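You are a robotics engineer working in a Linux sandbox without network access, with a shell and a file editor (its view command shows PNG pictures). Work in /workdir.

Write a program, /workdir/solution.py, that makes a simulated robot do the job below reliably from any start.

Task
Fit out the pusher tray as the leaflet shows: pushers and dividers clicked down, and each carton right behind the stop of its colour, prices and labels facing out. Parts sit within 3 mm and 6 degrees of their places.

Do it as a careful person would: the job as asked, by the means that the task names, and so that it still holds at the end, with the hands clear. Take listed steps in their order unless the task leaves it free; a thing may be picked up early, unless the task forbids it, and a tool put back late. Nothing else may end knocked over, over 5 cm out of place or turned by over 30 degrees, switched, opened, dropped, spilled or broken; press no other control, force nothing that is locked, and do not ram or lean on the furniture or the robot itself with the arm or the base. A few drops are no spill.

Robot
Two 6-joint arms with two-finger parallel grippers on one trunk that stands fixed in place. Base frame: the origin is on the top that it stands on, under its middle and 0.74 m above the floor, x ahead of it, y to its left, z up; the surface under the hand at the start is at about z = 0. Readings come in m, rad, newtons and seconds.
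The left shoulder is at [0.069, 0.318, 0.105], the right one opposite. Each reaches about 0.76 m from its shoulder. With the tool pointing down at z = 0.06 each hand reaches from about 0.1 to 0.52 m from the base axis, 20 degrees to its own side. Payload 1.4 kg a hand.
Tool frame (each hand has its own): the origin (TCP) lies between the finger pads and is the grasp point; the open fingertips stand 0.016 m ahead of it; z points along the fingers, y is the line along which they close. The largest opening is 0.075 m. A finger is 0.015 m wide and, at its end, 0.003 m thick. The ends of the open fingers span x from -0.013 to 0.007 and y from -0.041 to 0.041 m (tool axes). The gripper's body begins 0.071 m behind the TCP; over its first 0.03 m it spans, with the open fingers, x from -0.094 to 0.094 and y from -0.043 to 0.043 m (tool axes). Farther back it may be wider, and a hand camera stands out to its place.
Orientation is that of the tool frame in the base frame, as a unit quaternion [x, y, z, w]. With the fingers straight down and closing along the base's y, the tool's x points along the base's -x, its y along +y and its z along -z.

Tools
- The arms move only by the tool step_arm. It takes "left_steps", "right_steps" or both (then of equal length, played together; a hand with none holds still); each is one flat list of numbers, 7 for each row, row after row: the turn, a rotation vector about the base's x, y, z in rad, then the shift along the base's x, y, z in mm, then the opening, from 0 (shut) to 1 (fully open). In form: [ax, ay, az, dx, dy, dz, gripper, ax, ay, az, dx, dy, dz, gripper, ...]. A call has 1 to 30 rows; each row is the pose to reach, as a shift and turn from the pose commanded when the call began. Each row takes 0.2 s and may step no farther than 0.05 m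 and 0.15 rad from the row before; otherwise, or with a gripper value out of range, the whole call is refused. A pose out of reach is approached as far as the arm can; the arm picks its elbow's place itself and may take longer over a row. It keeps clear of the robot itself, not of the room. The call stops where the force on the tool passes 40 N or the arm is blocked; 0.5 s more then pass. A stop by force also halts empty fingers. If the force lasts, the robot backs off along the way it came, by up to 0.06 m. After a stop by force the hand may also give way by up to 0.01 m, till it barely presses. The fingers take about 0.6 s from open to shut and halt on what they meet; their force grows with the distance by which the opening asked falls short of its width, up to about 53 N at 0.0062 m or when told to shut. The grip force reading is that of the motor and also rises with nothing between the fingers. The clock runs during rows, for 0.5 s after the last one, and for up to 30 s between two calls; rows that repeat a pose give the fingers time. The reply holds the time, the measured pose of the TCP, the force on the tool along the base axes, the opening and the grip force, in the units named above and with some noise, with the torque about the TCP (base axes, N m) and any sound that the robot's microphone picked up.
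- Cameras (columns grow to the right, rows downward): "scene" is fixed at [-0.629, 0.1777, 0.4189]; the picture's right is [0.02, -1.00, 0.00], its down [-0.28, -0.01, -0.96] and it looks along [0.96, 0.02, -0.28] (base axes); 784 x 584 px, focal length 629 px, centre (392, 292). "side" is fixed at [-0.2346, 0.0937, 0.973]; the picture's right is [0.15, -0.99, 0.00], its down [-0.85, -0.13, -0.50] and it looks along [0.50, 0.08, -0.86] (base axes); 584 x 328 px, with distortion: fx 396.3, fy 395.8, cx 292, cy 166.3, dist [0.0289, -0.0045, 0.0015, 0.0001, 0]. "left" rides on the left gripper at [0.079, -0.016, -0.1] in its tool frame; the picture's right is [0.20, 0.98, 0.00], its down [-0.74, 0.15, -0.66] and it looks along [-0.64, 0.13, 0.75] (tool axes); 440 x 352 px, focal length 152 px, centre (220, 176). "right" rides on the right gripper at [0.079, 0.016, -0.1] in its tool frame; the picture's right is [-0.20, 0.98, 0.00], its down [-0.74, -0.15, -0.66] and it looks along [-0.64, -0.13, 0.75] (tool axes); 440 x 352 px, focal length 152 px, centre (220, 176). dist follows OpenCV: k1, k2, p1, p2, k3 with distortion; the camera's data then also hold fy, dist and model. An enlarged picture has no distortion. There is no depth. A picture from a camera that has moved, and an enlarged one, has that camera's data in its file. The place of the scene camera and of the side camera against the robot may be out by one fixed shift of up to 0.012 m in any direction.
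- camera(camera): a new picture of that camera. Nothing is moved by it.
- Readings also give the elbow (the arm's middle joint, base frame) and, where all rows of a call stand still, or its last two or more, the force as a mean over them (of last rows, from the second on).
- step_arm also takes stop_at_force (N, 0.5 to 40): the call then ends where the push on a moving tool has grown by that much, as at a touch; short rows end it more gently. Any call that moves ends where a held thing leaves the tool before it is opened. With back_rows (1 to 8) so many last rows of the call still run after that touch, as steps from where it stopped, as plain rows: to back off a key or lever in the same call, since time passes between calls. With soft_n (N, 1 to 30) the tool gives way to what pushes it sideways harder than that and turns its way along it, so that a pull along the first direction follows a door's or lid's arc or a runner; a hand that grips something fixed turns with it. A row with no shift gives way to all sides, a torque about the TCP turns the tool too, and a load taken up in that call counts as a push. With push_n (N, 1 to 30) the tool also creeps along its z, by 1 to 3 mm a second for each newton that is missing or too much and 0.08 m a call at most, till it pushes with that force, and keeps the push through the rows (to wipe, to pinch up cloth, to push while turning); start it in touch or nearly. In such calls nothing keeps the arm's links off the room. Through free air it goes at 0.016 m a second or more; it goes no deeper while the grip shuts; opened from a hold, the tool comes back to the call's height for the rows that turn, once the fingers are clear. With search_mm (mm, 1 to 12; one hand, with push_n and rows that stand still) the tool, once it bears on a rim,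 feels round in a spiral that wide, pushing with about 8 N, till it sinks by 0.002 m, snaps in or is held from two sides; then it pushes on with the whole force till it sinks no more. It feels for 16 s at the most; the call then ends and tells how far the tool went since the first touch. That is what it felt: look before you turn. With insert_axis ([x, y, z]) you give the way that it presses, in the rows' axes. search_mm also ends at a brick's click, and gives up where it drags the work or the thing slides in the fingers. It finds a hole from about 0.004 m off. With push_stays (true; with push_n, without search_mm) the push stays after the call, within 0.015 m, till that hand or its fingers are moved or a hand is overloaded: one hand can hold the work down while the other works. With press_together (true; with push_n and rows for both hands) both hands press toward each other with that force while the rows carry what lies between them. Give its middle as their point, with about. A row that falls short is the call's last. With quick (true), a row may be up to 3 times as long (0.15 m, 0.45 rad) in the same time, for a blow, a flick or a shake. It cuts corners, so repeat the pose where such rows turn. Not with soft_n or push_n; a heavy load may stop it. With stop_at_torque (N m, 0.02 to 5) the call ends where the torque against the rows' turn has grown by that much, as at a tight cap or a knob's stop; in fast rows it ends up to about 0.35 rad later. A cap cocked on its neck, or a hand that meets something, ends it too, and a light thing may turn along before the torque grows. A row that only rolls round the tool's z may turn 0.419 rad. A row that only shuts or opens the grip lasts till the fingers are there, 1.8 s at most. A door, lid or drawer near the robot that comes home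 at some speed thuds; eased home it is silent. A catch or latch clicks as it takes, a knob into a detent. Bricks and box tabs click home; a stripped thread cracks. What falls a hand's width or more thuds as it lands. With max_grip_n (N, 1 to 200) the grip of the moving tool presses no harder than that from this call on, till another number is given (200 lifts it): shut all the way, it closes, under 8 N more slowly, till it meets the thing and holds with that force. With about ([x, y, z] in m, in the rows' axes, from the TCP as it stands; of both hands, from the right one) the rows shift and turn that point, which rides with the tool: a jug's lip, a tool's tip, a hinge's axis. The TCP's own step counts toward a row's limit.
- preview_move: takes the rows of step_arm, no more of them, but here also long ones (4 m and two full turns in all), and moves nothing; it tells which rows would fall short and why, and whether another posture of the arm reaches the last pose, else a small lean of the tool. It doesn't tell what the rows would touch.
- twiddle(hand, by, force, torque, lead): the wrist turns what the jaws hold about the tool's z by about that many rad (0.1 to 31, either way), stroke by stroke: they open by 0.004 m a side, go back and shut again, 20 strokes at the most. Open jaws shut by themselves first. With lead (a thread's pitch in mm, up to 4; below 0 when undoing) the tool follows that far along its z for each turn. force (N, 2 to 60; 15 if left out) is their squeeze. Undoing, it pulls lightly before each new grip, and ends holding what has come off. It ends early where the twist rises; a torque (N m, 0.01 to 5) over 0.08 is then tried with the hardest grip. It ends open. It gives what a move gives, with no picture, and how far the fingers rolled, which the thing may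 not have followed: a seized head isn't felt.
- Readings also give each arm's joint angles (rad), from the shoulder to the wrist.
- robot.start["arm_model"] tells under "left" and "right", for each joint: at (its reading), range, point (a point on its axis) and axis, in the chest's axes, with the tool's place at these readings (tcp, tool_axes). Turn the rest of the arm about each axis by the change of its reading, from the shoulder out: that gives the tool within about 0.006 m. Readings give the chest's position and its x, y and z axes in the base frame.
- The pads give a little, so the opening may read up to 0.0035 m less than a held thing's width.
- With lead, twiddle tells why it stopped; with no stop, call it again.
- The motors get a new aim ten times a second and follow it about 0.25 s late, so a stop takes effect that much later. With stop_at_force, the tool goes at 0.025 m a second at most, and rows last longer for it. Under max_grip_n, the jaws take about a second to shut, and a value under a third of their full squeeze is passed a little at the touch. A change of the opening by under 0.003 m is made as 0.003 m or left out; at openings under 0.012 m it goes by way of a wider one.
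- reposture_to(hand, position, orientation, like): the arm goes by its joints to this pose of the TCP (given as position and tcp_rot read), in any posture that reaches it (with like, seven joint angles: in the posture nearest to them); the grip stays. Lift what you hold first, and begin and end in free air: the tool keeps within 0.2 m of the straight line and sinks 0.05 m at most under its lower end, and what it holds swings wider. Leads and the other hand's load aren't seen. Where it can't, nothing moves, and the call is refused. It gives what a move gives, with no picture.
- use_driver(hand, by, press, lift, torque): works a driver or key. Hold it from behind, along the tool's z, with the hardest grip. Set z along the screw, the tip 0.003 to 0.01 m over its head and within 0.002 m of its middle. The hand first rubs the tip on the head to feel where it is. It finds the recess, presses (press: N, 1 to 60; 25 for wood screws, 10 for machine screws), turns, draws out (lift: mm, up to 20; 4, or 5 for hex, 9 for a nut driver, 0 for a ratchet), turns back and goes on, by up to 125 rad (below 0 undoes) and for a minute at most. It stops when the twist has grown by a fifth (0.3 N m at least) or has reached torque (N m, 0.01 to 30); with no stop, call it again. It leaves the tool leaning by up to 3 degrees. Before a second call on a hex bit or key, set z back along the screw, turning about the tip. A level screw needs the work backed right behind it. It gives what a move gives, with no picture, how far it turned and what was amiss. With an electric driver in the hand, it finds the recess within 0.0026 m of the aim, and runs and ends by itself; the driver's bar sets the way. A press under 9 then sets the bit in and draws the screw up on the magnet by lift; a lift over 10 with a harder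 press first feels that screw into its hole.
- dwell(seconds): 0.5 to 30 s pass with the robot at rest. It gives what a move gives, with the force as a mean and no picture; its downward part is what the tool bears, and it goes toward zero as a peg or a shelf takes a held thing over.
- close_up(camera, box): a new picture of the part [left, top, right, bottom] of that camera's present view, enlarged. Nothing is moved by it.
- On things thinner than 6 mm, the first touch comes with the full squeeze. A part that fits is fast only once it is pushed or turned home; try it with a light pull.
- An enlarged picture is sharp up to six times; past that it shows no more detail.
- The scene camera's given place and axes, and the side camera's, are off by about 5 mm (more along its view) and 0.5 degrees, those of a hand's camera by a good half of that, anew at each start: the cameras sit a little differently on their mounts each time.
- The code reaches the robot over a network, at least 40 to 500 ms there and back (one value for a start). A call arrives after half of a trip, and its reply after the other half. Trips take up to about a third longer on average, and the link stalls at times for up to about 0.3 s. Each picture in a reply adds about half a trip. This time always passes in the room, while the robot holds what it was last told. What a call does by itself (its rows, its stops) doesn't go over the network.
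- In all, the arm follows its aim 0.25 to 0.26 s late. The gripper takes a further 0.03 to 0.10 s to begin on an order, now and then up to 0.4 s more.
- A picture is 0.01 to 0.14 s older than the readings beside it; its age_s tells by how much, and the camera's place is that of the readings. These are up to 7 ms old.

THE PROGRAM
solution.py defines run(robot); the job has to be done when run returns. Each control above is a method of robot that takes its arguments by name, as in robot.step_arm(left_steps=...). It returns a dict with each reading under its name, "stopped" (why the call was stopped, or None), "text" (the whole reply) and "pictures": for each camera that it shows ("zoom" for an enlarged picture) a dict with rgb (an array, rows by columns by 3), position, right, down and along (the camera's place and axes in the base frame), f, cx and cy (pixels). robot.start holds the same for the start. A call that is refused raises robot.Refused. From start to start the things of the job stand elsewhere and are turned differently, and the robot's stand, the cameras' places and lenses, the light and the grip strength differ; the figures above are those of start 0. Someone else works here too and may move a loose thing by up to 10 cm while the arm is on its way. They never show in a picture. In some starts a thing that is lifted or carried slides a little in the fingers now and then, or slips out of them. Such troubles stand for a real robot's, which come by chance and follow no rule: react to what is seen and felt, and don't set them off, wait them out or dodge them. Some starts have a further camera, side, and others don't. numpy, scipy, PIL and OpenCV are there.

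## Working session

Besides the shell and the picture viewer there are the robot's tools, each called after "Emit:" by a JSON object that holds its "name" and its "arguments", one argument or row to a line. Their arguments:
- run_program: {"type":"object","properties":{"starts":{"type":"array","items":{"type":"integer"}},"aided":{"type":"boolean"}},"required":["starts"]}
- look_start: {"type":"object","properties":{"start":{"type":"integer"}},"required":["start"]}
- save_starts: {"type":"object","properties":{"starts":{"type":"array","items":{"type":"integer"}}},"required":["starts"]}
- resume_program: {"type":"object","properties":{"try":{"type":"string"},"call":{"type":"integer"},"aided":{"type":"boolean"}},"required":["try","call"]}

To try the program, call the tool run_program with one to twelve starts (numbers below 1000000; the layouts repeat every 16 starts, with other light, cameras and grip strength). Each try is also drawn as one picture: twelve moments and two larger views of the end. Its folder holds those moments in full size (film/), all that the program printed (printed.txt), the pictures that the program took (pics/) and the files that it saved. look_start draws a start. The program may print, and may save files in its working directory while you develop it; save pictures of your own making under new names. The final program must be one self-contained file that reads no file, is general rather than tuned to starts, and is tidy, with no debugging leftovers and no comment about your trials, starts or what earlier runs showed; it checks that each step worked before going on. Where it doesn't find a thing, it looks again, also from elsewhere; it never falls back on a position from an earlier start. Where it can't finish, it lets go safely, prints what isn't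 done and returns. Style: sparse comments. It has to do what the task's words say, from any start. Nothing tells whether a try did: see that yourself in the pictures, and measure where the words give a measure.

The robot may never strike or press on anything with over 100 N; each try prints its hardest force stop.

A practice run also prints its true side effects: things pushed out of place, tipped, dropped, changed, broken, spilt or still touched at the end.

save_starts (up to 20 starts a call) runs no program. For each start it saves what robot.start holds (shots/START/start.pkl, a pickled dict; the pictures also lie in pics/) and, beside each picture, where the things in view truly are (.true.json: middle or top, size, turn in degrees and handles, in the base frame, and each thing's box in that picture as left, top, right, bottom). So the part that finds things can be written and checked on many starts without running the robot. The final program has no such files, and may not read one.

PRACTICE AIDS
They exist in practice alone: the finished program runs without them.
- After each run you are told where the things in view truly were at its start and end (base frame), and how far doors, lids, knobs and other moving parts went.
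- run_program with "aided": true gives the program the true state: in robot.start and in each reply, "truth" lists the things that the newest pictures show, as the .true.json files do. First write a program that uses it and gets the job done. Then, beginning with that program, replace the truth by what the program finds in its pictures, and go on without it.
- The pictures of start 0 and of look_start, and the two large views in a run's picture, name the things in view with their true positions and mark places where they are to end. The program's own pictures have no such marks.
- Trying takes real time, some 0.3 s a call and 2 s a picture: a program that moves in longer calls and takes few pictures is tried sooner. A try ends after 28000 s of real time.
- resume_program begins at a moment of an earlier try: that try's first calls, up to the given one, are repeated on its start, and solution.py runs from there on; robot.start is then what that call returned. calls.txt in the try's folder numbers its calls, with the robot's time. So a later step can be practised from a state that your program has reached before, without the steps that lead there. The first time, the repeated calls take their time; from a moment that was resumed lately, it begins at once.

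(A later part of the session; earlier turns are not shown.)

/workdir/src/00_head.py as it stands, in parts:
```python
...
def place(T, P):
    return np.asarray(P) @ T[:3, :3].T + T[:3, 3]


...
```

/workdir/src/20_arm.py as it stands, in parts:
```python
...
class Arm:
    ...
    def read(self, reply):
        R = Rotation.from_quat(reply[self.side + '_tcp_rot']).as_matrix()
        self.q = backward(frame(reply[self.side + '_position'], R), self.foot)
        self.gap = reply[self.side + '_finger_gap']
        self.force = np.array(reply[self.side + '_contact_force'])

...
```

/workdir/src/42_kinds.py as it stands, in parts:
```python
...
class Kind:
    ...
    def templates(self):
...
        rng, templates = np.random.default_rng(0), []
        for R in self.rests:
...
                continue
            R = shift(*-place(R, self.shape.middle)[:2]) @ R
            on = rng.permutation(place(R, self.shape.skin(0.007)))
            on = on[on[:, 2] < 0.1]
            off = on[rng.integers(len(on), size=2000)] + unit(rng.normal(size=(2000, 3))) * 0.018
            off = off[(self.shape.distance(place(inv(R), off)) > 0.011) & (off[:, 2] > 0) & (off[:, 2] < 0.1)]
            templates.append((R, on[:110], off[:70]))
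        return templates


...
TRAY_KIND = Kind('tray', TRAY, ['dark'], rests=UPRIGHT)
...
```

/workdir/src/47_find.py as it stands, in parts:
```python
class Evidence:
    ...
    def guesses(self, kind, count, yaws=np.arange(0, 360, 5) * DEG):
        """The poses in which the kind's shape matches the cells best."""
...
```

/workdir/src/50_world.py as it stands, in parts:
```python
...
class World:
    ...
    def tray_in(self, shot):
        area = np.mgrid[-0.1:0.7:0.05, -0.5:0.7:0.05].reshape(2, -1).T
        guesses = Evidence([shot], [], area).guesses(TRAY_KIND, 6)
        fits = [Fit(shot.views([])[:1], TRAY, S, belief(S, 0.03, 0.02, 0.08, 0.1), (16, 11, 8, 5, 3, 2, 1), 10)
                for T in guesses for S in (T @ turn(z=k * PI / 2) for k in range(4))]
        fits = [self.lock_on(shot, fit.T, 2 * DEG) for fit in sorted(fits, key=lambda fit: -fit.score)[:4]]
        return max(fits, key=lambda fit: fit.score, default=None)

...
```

```bash
cd /workdir; python3 - <<'E'
p='src/42_kinds.py'; s=open(p).read()
s=s.replace('''        for R in self.rests:
            if any(np.allclose((R @ F)[2], S[2], atol=0.004) for S, _, _ in templates for F in self.flips):
                continue
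''','''        for R in self.rests:
            raised = place(R, self.shape.corners)[:, 2].min() > 0.005
            if raised or any(np.allclose((R @ F)[2], S[2], atol=0.004) for S, _, _ in templates for F in self.flips):
                continue
''').replace("For each pose of rest, points","For each pose of rest on the table, points")
open(p,'w').write(s)
p='src/50_world.py'; s=open(p).read()
s=s.replace("guesses(TRAY_KIND, 3)","guesses(TRAY_KIND, 6)")
open(p,'w').write(s)
E
ls -la v/a.png
```

```text
-rw-r--r-- 1 agent agent 1912824 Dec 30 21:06 v/a.png
```

View /workdir/v/a.png

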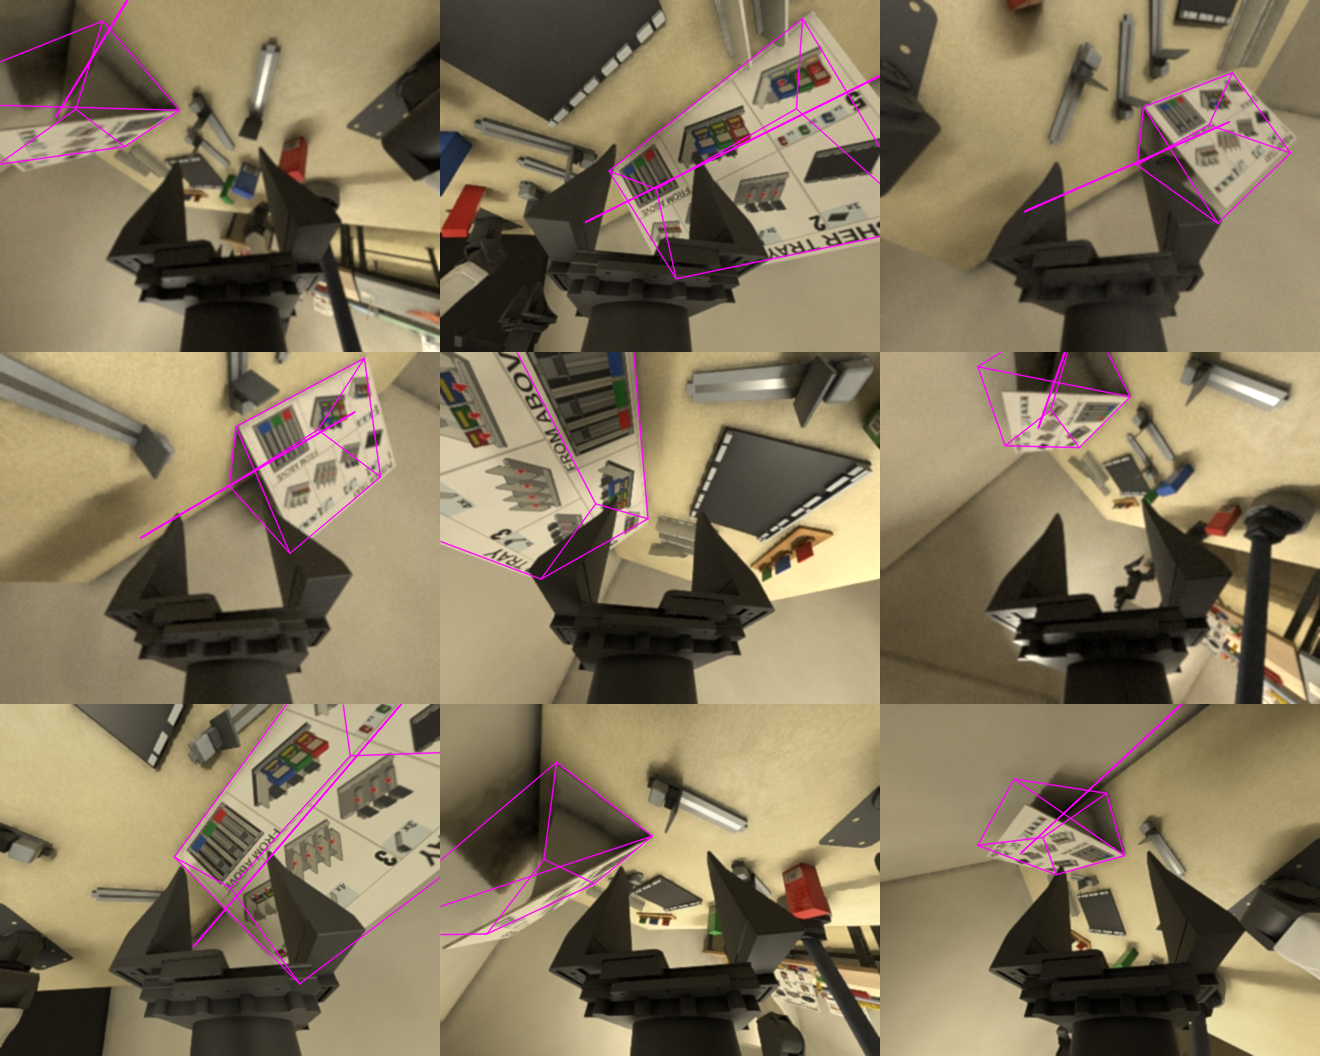

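```bash
cd /workdir; wc -l src/*.py dev/*.py; cat src/00_head.py src/10_solids.py src/12_parts.py src/14_robot.py
```

```text
    93 src/00_head.py
    72 src/10_solids.py
    58 src/12_parts.py
    17 src/14_robot.py
   173 src/20_arm.py
   200 src/30_fit.py
    74 src/35_adjust.py
    92 src/40_space.py
    83 src/42_kinds.py
    69 src/45_shot.py
   110 src/47_find.py
   198 src/50_world.py
    34 dev/base0.py
    15 dev/c0.py
    12 dev/dbg.py
    26 dev/dims.py
    37 dev/env.py
    55 dev/kin0.py
    11 dev/lay.py
     6 dev/m.py
    10 dev/plot.py
    23 dev/pshapes.py
    19 dev/rect.py
    16 dev/t1.py
    16 dev/t10.py
     7 dev/t11.py
    19 dev/t12.py
     8 dev/t13.py
    14 dev/t14.py
    22 dev/t15.py
    21 dev/t2.py
    15 dev/t20.py
     9 dev/t21.py
    21 dev/t22.py
    15 dev/t23.py
    19 dev/t24.py
    26 dev/t25.py
     7 dev/t26.py
     6 dev/t27.py
    22 dev/t3.py
    19 dev/t4.py
    31 dev/t5.py
     9 dev/t6.py
    19 dev/t7.py
    18 dev/t8.py
    11 dev/t9.py
    12 dev/tile.py
    42 dev/util.py
   146 dev/vis0.py
   115 dev/x0.py
     6 dev/x1.py
  2178 total
"""Fits out the pusher tray: pushers, dividers, lane stops, then cartons."""
import itertools
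from functools import cached_property, lru_cache

import cv2
import numpy as np
from scipy.linalg import block_diag
from scipy.sparse.csgraph import dijkstra
from scipy.spatial import ConvexHull, cKDTree
from scipy.spatial.distance import cdist
from scipy.spatial.transform import Rotation

PI = np.pi
MM = 0.001
DEG = PI / 180
UP = np.array([0.0, 0.0, 1.0])
inv = np.linalg.inv


class Trouble(Exception):
    """A step did not work out; the caller may look again and retry."""


# ---------------------------------------------------------------- frames

def rotm(w):
    return cv2.Rodrigues(np.asarray(w, float))[0]


def rotv(R):
    return Rotation.from_matrix(R).as_rotvec()


def frame(p=(0, 0, 0), R=None):
    T = np.eye(4)
    T[:3, 3] = p
    if R is not None:
        T[:3, :3] = R
    return T


def shift(x=0.0, y=0.0, z=0.0):
    return frame((x, y, z))


def turn(x=0.0, y=0.0, z=0.0):
    return frame(R=rotm((x, y, z)))


def flat(x, y, yaw, z=0.0):
    return frame((x, y, z), rotm((0, 0, yaw)))


def place(T, P):
    return np.asarray(P) @ T[:3, :3].T + T[:3, 3]


def carried(poses, P):
    return P @ poses[..., :3, :3].swapaxes(-1, -2) + poses[..., None, :3, 3]


def nudge(d):
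    return frame(d[:3], rotm(d[3:]))


def offset(A, B):
    """Shift and turn that lead from A to B, in A's axes."""
    D = inv(A) @ B
    return np.r_[D[:3, 3], rotv(D[:3, :3])]


def apart(A, B):
    d = offset(A, B)
    return np.linalg.norm(d[:3]), np.linalg.norm(d[3:])


def blend(A, B, t):
    w = rotv(B[:3, :3] @ A[:3, :3].T)
    return frame(A[:3, 3] + t * (B[:3, 3] - A[:3, 3]), rotm(t * w) @ A[:3, :3])


def yaw_of(T):
    return np.arctan2(-T[0, 1], T[1, 1])


def wrap(a, period=2 * PI):
    return (a + period / 2) % period - period / 2


def unit(v):
    return v / (np.linalg.norm(v, axis=-1, keepdims=True) + 1e-12)


# ---------------------------------------------------------------- shapes

TABLE = (205, 185, 135)
RAIL, BLACK, GREY, DARK, PALE = (175, 175, 168), (50, 48, 45), (140, 142, 137), (95, 96, 92), (215, 208, 185)
WOOD, PAPER = (175, 115, 55), (245, 232, 205)
PAINT = {'red': (205, 45, 30), 'green': (35, 135, 50), 'blue': (40, 90, 165)}


class Solid:
    """A convex piece (corners in mm) with rounded edges and a colour."""

    def __init__(self, corners, bevel=0.0, rgb=BLACK):
        self.corners = np.array(corners, float) * MM
        self.bevel, self.rgb = bevel * MM, rgb
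        planes = ConvexHull(self.corners).equations
        self.planes = planes[np.unique(np.round(planes * (1, 1, 1, 100), 3) + 0.0, axis=0, return_index=True)[1]]

    def edges(self):
        """Rows of: both ends (on the rounding's axis), both faces' normals, radius."""
        on = np.abs(self.corners @ self.planes[:, :3].T + self.planes[:, 3]) < 1e-6
        for i, j in itertools.combinations(range(len(self.planes)), 2):
            ends = self.corners[on[:, i] & on[:, j]]
            if len(ends) < 2 or np.linalg.norm(ends[0] - ends[-1]) < 1.5 * MM:
                continue
            m, n = self.planes[i, :3], self.planes[j, :3]
            sink = self.bevel * (m + n) / (1 + m @ n)
            trim = self.bevel * unit(ends[-1] - ends[0])
            if m @ n < 0.7:
                yield np.r_[ends[0] - sink + trim, ends[-1] - sink - trim, m, n, self.bevel]


def box(x0, x1, y0, y1, z0, z1, bevel=0.0, rgb=BLACK):
    return Solid(list(itertools.product((x0, x1), (y0, y1), (z0, z1))), bevel, rgb)


def prism(radius, z0, z1):
    return Solid([(radius * np.cos(a), radius * np.sin(a), z) for a in np.arange(8) * PI / 4 for z in (z0, z1)])


class Shape:
    def __init__(self, solids, grain=0.01):
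        self.solids, self.grain = solids, grain
        most = max(len(s.planes) for s in solids)
        self.planes = np.array([np.resize(s.planes, (most, 4)) for s in solids], np.float32)
        self.rgb = np.array([s.rgb for s in solids], float)
        self.edges = np.array([e for s in solids for e in s.edges()])
        self.corners = np.vstack([s.corners for s in solids])
        self.middle = (self.corners.min(0) + self.corners.max(0)) / 2
        self.radius = np.linalg.norm(self.corners - self.middle, axis=1).max()

    def distance(self, P):
        """How far points are from the shape (a lower bound outside, negative inside)."""
        d = np.asarray(P, np.float32) @ self.planes[..., :3].transpose(1, 2, 0) + self.planes[..., 3].T[:, None]
        return d.max(0).min(1)

    def skin(self, step):
        """Points all over the surface."""
        points = []
        for s in self.solids:
            for tri in s.corners[ConvexHull(s.corners).simplices]:
                n = int(np.ceil(np.linalg.norm(tri - tri[[1, 2, 0]], axis=1).max() / step * 1.5))
                w = np.array([(i, j, n - i - j) for i in range(n + 1) for j in range(n + 1 - i)]) / n
                points.append(w @ tri)
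        P = np.vstack([self.corners] + points)
        P = P[self.distance(P) > -0.3 * MM]
        return P[np.unique(np.round(P / step), axis=0, return_index=True)[1]]

    @cached_property
    def points(self):
        return self.skin(self.grain)


WIDTH = {'red': 44, 'green': 52, 'blue': 60}
LANES = ('red', 'green', 'blue')
FLOOR = 12.3
POCKETS = (-0.078, 0.0, 0.078)


def lane_places():
    """Where the dividers and the middles of the lanes lie across the tray (mm)."""
    walls = np.cumsum([0] + [WIDTH[c] + 8.3 for c in LANES])
    walls -= walls[-1] / 2
    return walls, (walls[1:] + walls[:-1]) / 2


def tray_shape():
    walls, lanes = lane_places()
    notches = sorted([(x, 3.9) for x in walls] + [(x, 13) for x in lanes])
    xs = [-104.5] + [x + s * w / 2 for x, w in notches for s in (-1, 1)] + [104.5]
    solids = [box(-106, 106, -100, 92, 0.5, FLOOR, 2, BLACK), box(-104.5, 104.5, -98, -93.1, FLOOR, 26, 1, RAIL)]
    for x0, x1 in zip(xs[::2], xs[1::2]):
        solids += [box(x0, x1, s * 80.3, s * 88.3, FLOOR, 22, 1, RAIL) for s in (-1, 1)]
    for x0, x1 in zip([-104.5, *(walls[1:] - 3.5)], [*(walls[:-1] + 3.5), 104.5]):
        solids.append(box(x0, x1, -93.1, -88.3, FLOOR, 26, 1, RAIL))
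    return Shape(solids)


def pusher_shape():
    return Shape([box(-14, 14, -79.3, 79.3, 0, 10, 1.5, GREY), box(-6, 6, -87, -79.3, 0, 10, 1.5, GREY),
                  box(-6, 6, 79.3, 87, 0, 10, 1.5, GREY), box(-12.3, 12.3, 56, 76.5, 10, 34, 4, GREY),
                  box(-18.6, 18.6, 35.8, 39.5, 11, 70, 1.2, DARK), box(-8, 8, 39.5, 50, 11, 30, 1.2, DARK)])


def divider_shape():
    arc = [(75 + 12 * np.cos(a), 40 + 12 * np.sin(a)) for a in np.linspace(0, PI / 2, 4)] + [(87, 0)]
    plate = Solid([(x, s * y, z) for x in (-1.5, 1.5) for y, z in arc for s in (-1, 1)], 0.5, PALE)
    return Shape([plate, box(-7, 7, -79.3, 79.3, 0, 6, 1, RAIL)])


TRAY, PUSHER, DIVIDER = tray_shape(), pusher_shape(), divider_shape()
STOPS = {c: Shape([box(-w / 2, w / 2, -2, 2, 0, 44, 1, PAINT[c])]) for c, w in WIDTH.items()}
CARTONS = {c: Shape([box(-w / 2, w / 2, -15, 15, 0, 96, 0.5, PAINT[c])]) for c, w in WIDTH.items()}


def holder_shape():
    pockets = [box(x - w / 2 - 3, x + w / 2 + 3, s * 2.6, s * 5.6, 12, 24, 0.5, WOOD)
               for x, w in ((-78, 52), (0, 60), (78, 44)) for s in (-1, 1)]
    return Shape([box(-120, 120, -30, 30, 0, 12, 1.5, WOOD)] + pockets)


def wedge(x0, x1, section, rgb=BLACK):
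    return Shape([Solid([(x, y, z) for x in (x0, x1) for y, z in section], 0, rgb)], 0.02)


HOLDER = holder_shape()
LEAFLET = wedge(-210, 210, ((-96, 0), (96, 265), (96, 0)), PAPER)
LEAFLET_ZONE = wedge(-380, 270, ((150, 0), (345, 275), (450, 275), (450, 0)))
WALL = Shape([box(-1500, 1500, 425, 600, 0, 1500)])


def finger_shape(s):
    def slab(z0, x0, y0, z1, x1, y1):
        return Solid([(x, s * y, z) for z, xs, ys in ((z0, x0, y0), (z1, x1, y1)) for x in (xs, 7) for y in (0, ys)])
    return Shape([slab(16, -11, 3, -10, -30, 6), slab(-10, -30, 6, -52, -80, 23), slab(-48, -100, 24, -72, -100, 24)], 0.007)


FINGERS = {s: finger_shape(s) for s in (-1, 1)}
PALM = Shape([box(-92, 14, -44, 44, -100, -60), box(-78, -10, -34, 34, -170, -100)], 0.016)
CAMERA = Shape([box(-16, 22, -19, 19, -24, 12), box(-95, -16, -20, 20, -34, -6)], 0.012)
LINKS = [Shape([box(-33, 33, -38, 38, -35, 200), box(-36, 36, -50, 50, 200, 300)], 0.03),
         Shape([box(-95, 35, -50, 50, -35, 55), box(-92, -28, -36, 36, 55, 278)], 0.03),
         Shape([box(-92, 35, -38, 38, -32, 108)], 0.025)]
ARM_FOOT = Shape([prism(48, 0, 70), box(-42, 42, -104, 104, 0, 6)])
MAST = [(np.eye(4), Shape([prism(56, 0, 42), prism(46, 42, 90)])),
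        (shift(z=0.09) @ turn(y=-0.37), Shape([prism(32, 0, 720)]))]
```

```bash
cd /workdir; cat src/20_arm.py src/40_space.py src/42_kinds.py
```

```text
# ---------------------------------------------------------------- arms

SHOULDER, UPPER, FORE, WRIST, BEND = (0.02, 0.1052), 0.264, 0.2522, 0.074, 0.2403
TOOL = np.array([0.044, 0.0, 0.1663])
LOW = np.array([-2.5, -1.5, 0.1, -1.535, 0.1, -2.06])
HIGH = np.array([2.5, 2.0, 3.0, 1.535, 3.04, 2.06])
STICTION = np.array([0.7, 1.1, 1.3, -1.5, 1.2, 1.1]) * DEG
OPEN = 0.075


def spin(axis, a):
    R = np.zeros(np.shape(a) + (3, 3))
    i, j = (axis + 1) % 3, (axis + 2) % 3
    R[..., axis, axis] = 1
    R[..., i, i] = R[..., j, j] = np.cos(a)
    R[..., j, i] = np.sin(a)
    R[..., i, j] = -R[..., j, i]
    return R


def forward(q):
    """Poses of the upper arm, the forearm, the wrist and the tool over the arm's foot."""
    lean = np.cumsum(q[..., 1:4], -1)
    spans = np.stack([np.sin(lean - (0, BEND, 0)), np.cos(lean - (0, BEND, 0))], -1) * [[UPPER], [FORE], [WRIST]]
    r, z = np.moveaxis(np.cumsum(np.concatenate([0 * spans[..., :1, :] + SHOULDER, spans], -2), -2), -1, 0)
    T = np.zeros(q.shape[:-1] + (4, 4, 4))
    T[..., :3, :3, :3] = spin(2, q[..., :1]) @ spin(1, lean)
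    T[..., 3, :3, :3] = T[..., 2, :3, :3] @ spin(0, q[..., 4] - PI / 2) @ spin(2, q[..., 5])
    T[..., 3] = np.stack([r * np.cos(q[..., :1]), r * np.sin(q[..., :1]), z, 1 + 0 * z], -1)
    T[..., 3, :3, 3] += T[..., 3, :3, :3] @ TOOL
    return np.moveaxis(T, -3, 0)


def backward(T, foot):
    """Joint angles for tool poses; out of reach the elbow comes out straight."""
    w = T[..., :3, 3] - TOOL[0] * T[..., :3, 0] - TOOL[2] * T[..., :3, 2] - foot
    heading = np.arctan2(w[..., 1], w[..., 0])
    c, s = np.cos(heading), np.sin(heading)
    across = [c * T[..., 1, i] - s * T[..., 0, i] for i in range(3)]
    lean = np.arctan2(c * T[..., 0, 2] + s * T[..., 1, 2], T[..., 2, 2]) % (2 * PI)
    r = np.hypot(w[..., 0], w[..., 1]) - SHOULDER[0] - WRIST * np.sin(lean)
    z = w[..., 2] - SHOULDER[1] - WRIST * np.cos(lean)
    elbow = np.arccos(((r * r + z * z - UPPER ** 2 - FORE ** 2) / (2 * UPPER * FORE)).clip(-1, 1))
    shoulder = np.arctan2(r, z) - np.arctan2(FORE * np.sin(elbow), UPPER + FORE * np.cos(elbow))
    return np.stack([heading, shoulder, elbow + BEND, lean - shoulder - elbow - BEND,
                     np.arccos(across[2].clip(-1, 1)), np.arctan2(across[0], across[1])], -1)


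def slack(q):
    """How far the joints are from their limits and from a straight elbow."""
    return np.minimum(np.minimum(q - LOW, HIGH - q).min(-1), 0.5 * (q[..., 2] - BEND - 0.3))


def camera_pose(data):
    R = np.array([data['right'], data['down'], data['along']], float).T
    return frame(data['position'], Rotation.from_matrix(R).as_matrix())


class Arm:
    """One arm. Joint angles are as the motors read them; poses are true ones, as far as the trim knows.

    The trim holds six joint offsets, four sags, the camera's offset and the foot's shift."""

    def __init__(self, robot, side):
        self.robot, self.side = robot, side
        self.foot = np.array([0.06, 0.3 if side == 'left' else -0.3, 0.0])
        self.trim, self.tables = np.zeros(19), []
        self.opening, self.squeeze, self.load, self.snapped = OPEN, 200, None, False
        self.read(robot.start)
        self.aim = self.q
        self.mount = inv(self.tool()) @ camera_pose(robot.start['pictures'][side])

    def read(self, reply):
        R = Rotation.from_quat(reply[self.side + '_tcp_rot']).as_matrix()
        self.q = backward(frame(reply[self.side + '_position'], R), self.foot)
        self.gap = reply[self.side + '_finger_gap']
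        self.force = np.array(reply[self.side + '_contact_force'])

    def error(self, q, trim):
        lean = np.sin(np.cumsum(q[..., 1:4], -1) - (0, BEND, 0)) * (0.5, 0.3, 0.12)
        weight = np.concatenate([0 * q[..., :1], np.cumsum(lean[..., ::-1], -1)[..., ::-1],
                                 -0.1 * np.cos(q[..., 4:5]), 0 * q[..., :1]], -1)
        return trim[:6] + weight * np.r_[0, trim[6:10], 0]

    def chain(self, q, trim=None):
        trim = self.trim if trim is None else trim
        return frame(self.foot + trim[16:]) @ forward(q + self.error(q, trim))

    def tool(self, q=None):
        return self.chain(self.q if q is None else q)[3]

    def camera(self, q, trim=None):
        trim = self.trim if trim is None else trim
        return self.chain(q, trim)[3] @ self.mount @ nudge(trim[10:16])

    def hand(self, T, gap):
        fingers = [(T @ shift(y=s * gap / 2), FINGERS[s]) for s in (-1, 1)]
        return fingers + [(T, PALM), (T @ frame(self.mount[:3, 3]), CAMERA)]

    def body(self, q, gap):
        """The arm as [(pose, shape)]: the hand's four pieces, then the links."""
        *links, T = self.chain(q)
        return self.hand(T, gap) + list(zip(links, LINKS))

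    def joints(self, T):
        q = backward(T, self.foot + self.trim[16:])
        return q - self.error(q - self.trim[:6], self.trim)

    def send(self, path, opening=None, squeeze=None, **options):
        """Plays joint angles as rows, one each."""
        self.opening = self.opening if opening is None else opening
        if squeeze not in (None, self.squeeze):
            self.squeeze = options['max_grip_n'] = squeeze
        for i in range(0, len(path), 30):
            A, *poses = forward(np.array([self.aim, *path[i:i + 30]]))[3]
            rows = [np.r_[rotv(T[:3, :3] @ A[:3, :3].T), (T - A)[:3, 3] / MM, self.opening / OPEN] for T in poses]
            reply = self.robot.step_arm(**{self.side + '_steps': np.ravel(rows).tolist()}, **options)
            self.read(reply)
            self.snapped |= 'snap' in reply['text'] or 'click' in reply['text']
            self.aim = self.q if reply['stopped'] else path[i:i + 30][-1]
            log_reply(self, reply)  #D
            if reply['stopped']:
                raise Trouble(f"the {self.side} arm was stopped: {reply['stopped']}")

    def steps(self, q, start=None, stride=0.04):
        """Joint angles from the aim to q, finely enough for rows."""
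        start = self.aim if start is None else start
        T = forward(np.linspace(start, q, 9))[3]
        n = 8 * max(max(np.divide(apart(A, B), (stride, 3 * stride))) for A, B in zip(T, T[1:]))
        return list(np.linspace(start, q, int(n) + 2)[1:])

    def move(self, waypoints, **options):
        path = [self.aim]
        for q in waypoints:
            path += self.steps(q, path[-1]) + [q]
        self.send(path[1:], **options)

    def hold(self, rows=3, **options):
        self.send([self.aim] * rows, **options)

    @staticmethod
    def dithered(path, first, last):
        """The path with a shake on it, which frees the joints from their friction."""
        size = np.linspace(first, last, len(path)) * np.resize([1, 1, -1, -1], len(path))
        return list(np.array(path) + size[:, None] * STICTION) + [path[-1]] * 2

    def settle(self, T, within=1.2 * MM, tries=3):
        """Comes to rest at a pose nearby, in free air."""
        q = self.joints(T)
        for n in range(tries):
            self.send(self.steps(q, stride=0.02) + self.dithered([q] * 22, 1.5, 0.6))
            self.aim = self.q
            if np.less(apart(T, self.tool()), (within, 6 * within)).all():
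                break
        log('   settle', n, offset(T, self.tool()) * U)  #D

    def creep(self, T, lead=0.0, stride=0.0015):
        """Goes straight and slowly to a pose; lead is added to the joints' aim."""
        A, B = self.tool(self.aim), self.tool(self.joints(T) + lead)
        n = int(max(np.divide(apart(A, B), (stride, 5 * stride)))) + 4
        self.send(self.dithered(self.joints(np.array([blend(A, B, t) for t in np.linspace(0, 1, n)])), 1.05, 1.05))

    def creep_to(self, T, within=1.5 * MM):
        """Creeps, and once or twice more for what the arm has lagged."""
        self.creep(T)
        for _ in range(2):
            miss = apart(T, self.tool())[0]
            log('   creep', offset(T, self.tool()) * U, self.force)  #D
            if miss < within or np.linalg.norm(self.force) > 6:
                break
            self.creep(T, self.aim - self.q)


# ---------------------------------------------------------------- keeping clear

AMPLE = 0.03


def room(movers, obstacles):
    """The least room between moving shapes [(poses, shape)] and fixed ones [(pose, shape)], for each pose."""
    least = np.full(len(movers[0][0]), AMPLE)
    if not obstacles:
        return least
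    middles = np.array([place(T, shape.middle) for T, shape in obstacles])
    radii = np.array([shape.radius for _, shape in obstacles])
    for poses, shape in movers:
        P = carried(poses, shape.middle[None])[:, 0]
        near = cdist(middles, P) < radii[:, None] + shape.radius + AMPLE
        for k in np.flatnonzero(near.any(1)):
            back, other = inv(obstacles[k][0]), obstacles[k][1]
            i = np.flatnonzero(near[k])
            i = i[other.distance(place(back, P[i])) < shape.radius + least[i]]
            if len(i):
                X = carried(back @ poses[i], shape.points)
                d = np.maximum(other.corners.min(0) - X, X - other.corners.max(0)).max(2)
                close = d < least[i, None]
                d[close] = other.distance(X[close])
                least[i] = np.minimum(least[i], d.min(1))
    return least


def lowest(movers):
    return np.min([carried(poses, shape.corners)[..., 2].min(-1) for poses, shape in movers], axis=0)


class Space:
    """What one arm has to keep clear of; its load is (pose in the tool's frame, shape)."""

    def __init__(self, arm, obstacles, load=None, floor=0.0):
        self.arm, self.obstacles, self.load, self.floor = arm, obstacles, load, floor

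    def clearance(self, Q, gap):
        body = self.arm.body(Q, gap)
        hand, links = body[:4], body[4:]
        if self.load:
            hand.append((body[2][0] @ self.load[0], self.load[1]))
        back = inv(links[0][0])
        return np.min([room(hand, self.obstacles + [(frame(self.arm.foot), ARM_FOOT)]), lowest(hand) - self.floor,
                       room(links, self.obstacles) - 5 * MM,
                       room([(back @ T, shape) for T, shape in hand], [(np.eye(4), LINKS[0])])], axis=0)

    def route(self, start, goal, gap):
        """Waypoints from start to goal that keep clear, or None."""
        nodes = np.array([start, goal])
        ends = self.clearance(nodes, gap)
        rng = np.random.default_rng(1)
        weights, passes = np.array([1.5, 1, 1, 0.8, 0.7, 0.4]), {}

        def passable(i, j, margin):
            Q = np.linspace(nodes[i], nodes[j], int(np.abs((nodes[i] - nodes[j]) * weights).sum() / 0.06) + 4)
            ease = [r - 2 * MM + 0.03 * np.abs(Q - q).sum(1) for r, q in zip(ends, (start, goal))]
            need = np.minimum(margin, np.minimum(*ease))
            return all((self.clearance(Q[k::4], gap) >= need[k::4]).all() for k in (2, 0, 1, 3))

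        for margin, count in ((0.022, 0), (0.022, 40), (0.018, 80), (0.012, 120)):
            t = rng.uniform(-0.4, 1.4, (4 * count, 1)).clip(0, 1)
            Q = start + t * (goal - start) + rng.normal(size=(len(t), 6)) * rng.uniform(0.03, 0.5, t.shape)
            Q[:, 1] -= rng.uniform(0, 0.6, len(Q))
            Q = Q[slack(Q) > 0.05][:count]
            if len(Q):
                nodes = np.vstack([nodes, Q[self.clearance(Q, gap) > margin]])
            cost = cdist(nodes * weights, nodes * weights) + 0.2
            for _ in range(60):
                path = shortest(cost, 0, 1)
                if not path:
                    break
                for i, j in zip(path, path[1:]):
                    if (i, j, margin) not in passes:
                        passes[i, j, margin] = passes[j, i, margin] = passable(i, j, margin)
                    if not passes[i, j, margin]:
                        cost[i, j] = cost[j, i] = 0
                        break
                else:
                    return list(nodes[path[1:]])
        return None


def shortest(cost, start, goal):
    before = dijkstra(cost, indices=start, return_predecessors=True)[1]
    path = [goal]
    while before[path[0]] >= 0:
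        path.insert(0, before[path[0]])
    return path if path[0] == start else None


# ---------------------------------------------------------------- kinds of things

def rests_of(shape):
    """The poses in which a shape stays on a level top."""
    weights = [ConvexHull(s.corners).volume for s in shape.solids]
    centre = np.average([s.corners.mean(0) for s in shape.solids], axis=0, weights=weights)
    rests = []
    for *n, d in ConvexHull(shape.corners).equations:
        T = frame((0, 0, -d), Rotation.align_vectors([-UP], [n])[0].as_matrix())
        P, c = place(T, shape.corners), place(T, centre)
        margin = -(ConvexHull(P[P[:, 2] < 0.1 * MM, :2]).equations @ (*c[:2], 1)).max()
        if margin > 0.12 * c[2] and not any(R[2, :3] @ T[2, :3] > 0.995 for R in rests):
            rests.append(T)
    return sorted(rests, key=lambda T: -T[2, 2])


class Kind:
    """A sort of thing. Its flips leave its shape as it is; its marks tell them apart."""

    def __init__(self, name, shape, stuff, axes='', rests=None, marks=None):
        self.name, self.shape, self.marks = name, shape, marks
        self.stuff = [STUFF[s] for s in stuff]
        self.flips = [np.eye(4)] + [frame(shape.middle) @ turn(**{a: PI}) @ frame(-shape.middle) for a in axes]
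        self.rests = rests or rests_of(shape)

    def distance(self, A, B):
        P = self.shape.corners
        return min(np.linalg.norm(place(A @ F, P) - place(B, P), axis=1).max() for F in self.flips)

    def settled(self, T):
        """The nearest pose of rest."""
        m = place(T, self.shape.middle)
        R = min((R @ F for R in self.rests for F in self.flips),
                key=lambda R: np.linalg.norm(R[2, :3] - T[2, :3]) + 10 * abs(place(R, self.shape.middle)[2] - m[2]))
        R = turn(z=yaw_of(T @ inv(R))) @ R
        return shift(*(m - place(R, self.shape.middle))[:2]) @ R

    @cached_property
    def templates(self):
        """For each pose of rest on the table, points on the thing and points just beside it."""
        rng, templates = np.random.default_rng(0), []
        for R in self.rests:
            raised = place(R, self.shape.corners)[:, 2].min() > 0.005
            if raised or any(np.allclose((R @ F)[2], S[2], atol=0.004) for S, _, _ in templates for F in self.flips):
                continue
            R = shift(*-place(R, self.shape.middle)[:2]) @ R
            on = rng.permutation(place(R, self.shape.skin(0.007)))
            on = on[on[:, 2] < 0.1]
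            off = on[rng.integers(len(on), size=2000)] + unit(rng.normal(size=(2000, 3))) * 0.018
            off = off[(self.shape.distance(place(inv(R), off)) > 0.011) & (off[:, 2] > 0) & (off[:, 2] < 0.1)]
            templates.append((R, on[:110], off[:70]))
        return templates


def marks(shape, front, back):
    """Points on both faces, their normals, and whether they are printed over; front and back take x and z in mm."""
    w, d, h = shape.corners.max(0) / MM
    x, z = np.mgrid[8 - w:w - 7.9:(w - 8) / 2, 4:h - 3:4].reshape(2, -1)
    return (np.vstack([np.c_[x, 0 * x + y, z] for y in (-d, d)]) * MM, np.repeat([(0, -1, 0), (0, 1, 0)], len(x), 0),
            np.r_[front(x, z), back(x, z)])


def stop_kind(c):
    price = marks(STOPS[c], lambda x, z: abs(z - 31) < 9, lambda x, z: z < 0)
    return Kind(c + ' stop', STOPS[c], [c], 'zxy', [shift(z=0.012)] + rests_of(STOPS[c]), price)


def carton_kind(c):
    label = marks(CARTONS[c], lambda x, z: (abs(z - 71) < 16) | (np.hypot(x, z - 33) < 0.28 * WIDTH[c]),
                  lambda x, z: abs(z - 18.5) < 13)
    return Kind(c + ' carton', CARTONS[c], [c], 'zxy', marks=label)


UPRIGHT = [np.eye(4)]
TRAY_KIND = Kind('tray', TRAY, ['dark'], rests=UPRIGHT)
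LEAFLET_KIND = Kind('leaflet', LEAFLET, ['grey', 'dark'], rests=UPRIGHT)
HOLDER_KIND = Kind('stop holder', HOLDER, ['wood'], 'z', UPRIGHT)
PUSHER_KIND = Kind('pusher', PUSHER, ['grey', 'dark'])
DIVIDER_KIND = Kind('divider', DIVIDER, ['grey'], 'z')
STOP_KINDS = {c: stop_kind(c) for c in LANES}
CARTON_KINDS = {c: carton_kind(c) for c in LANES}
```

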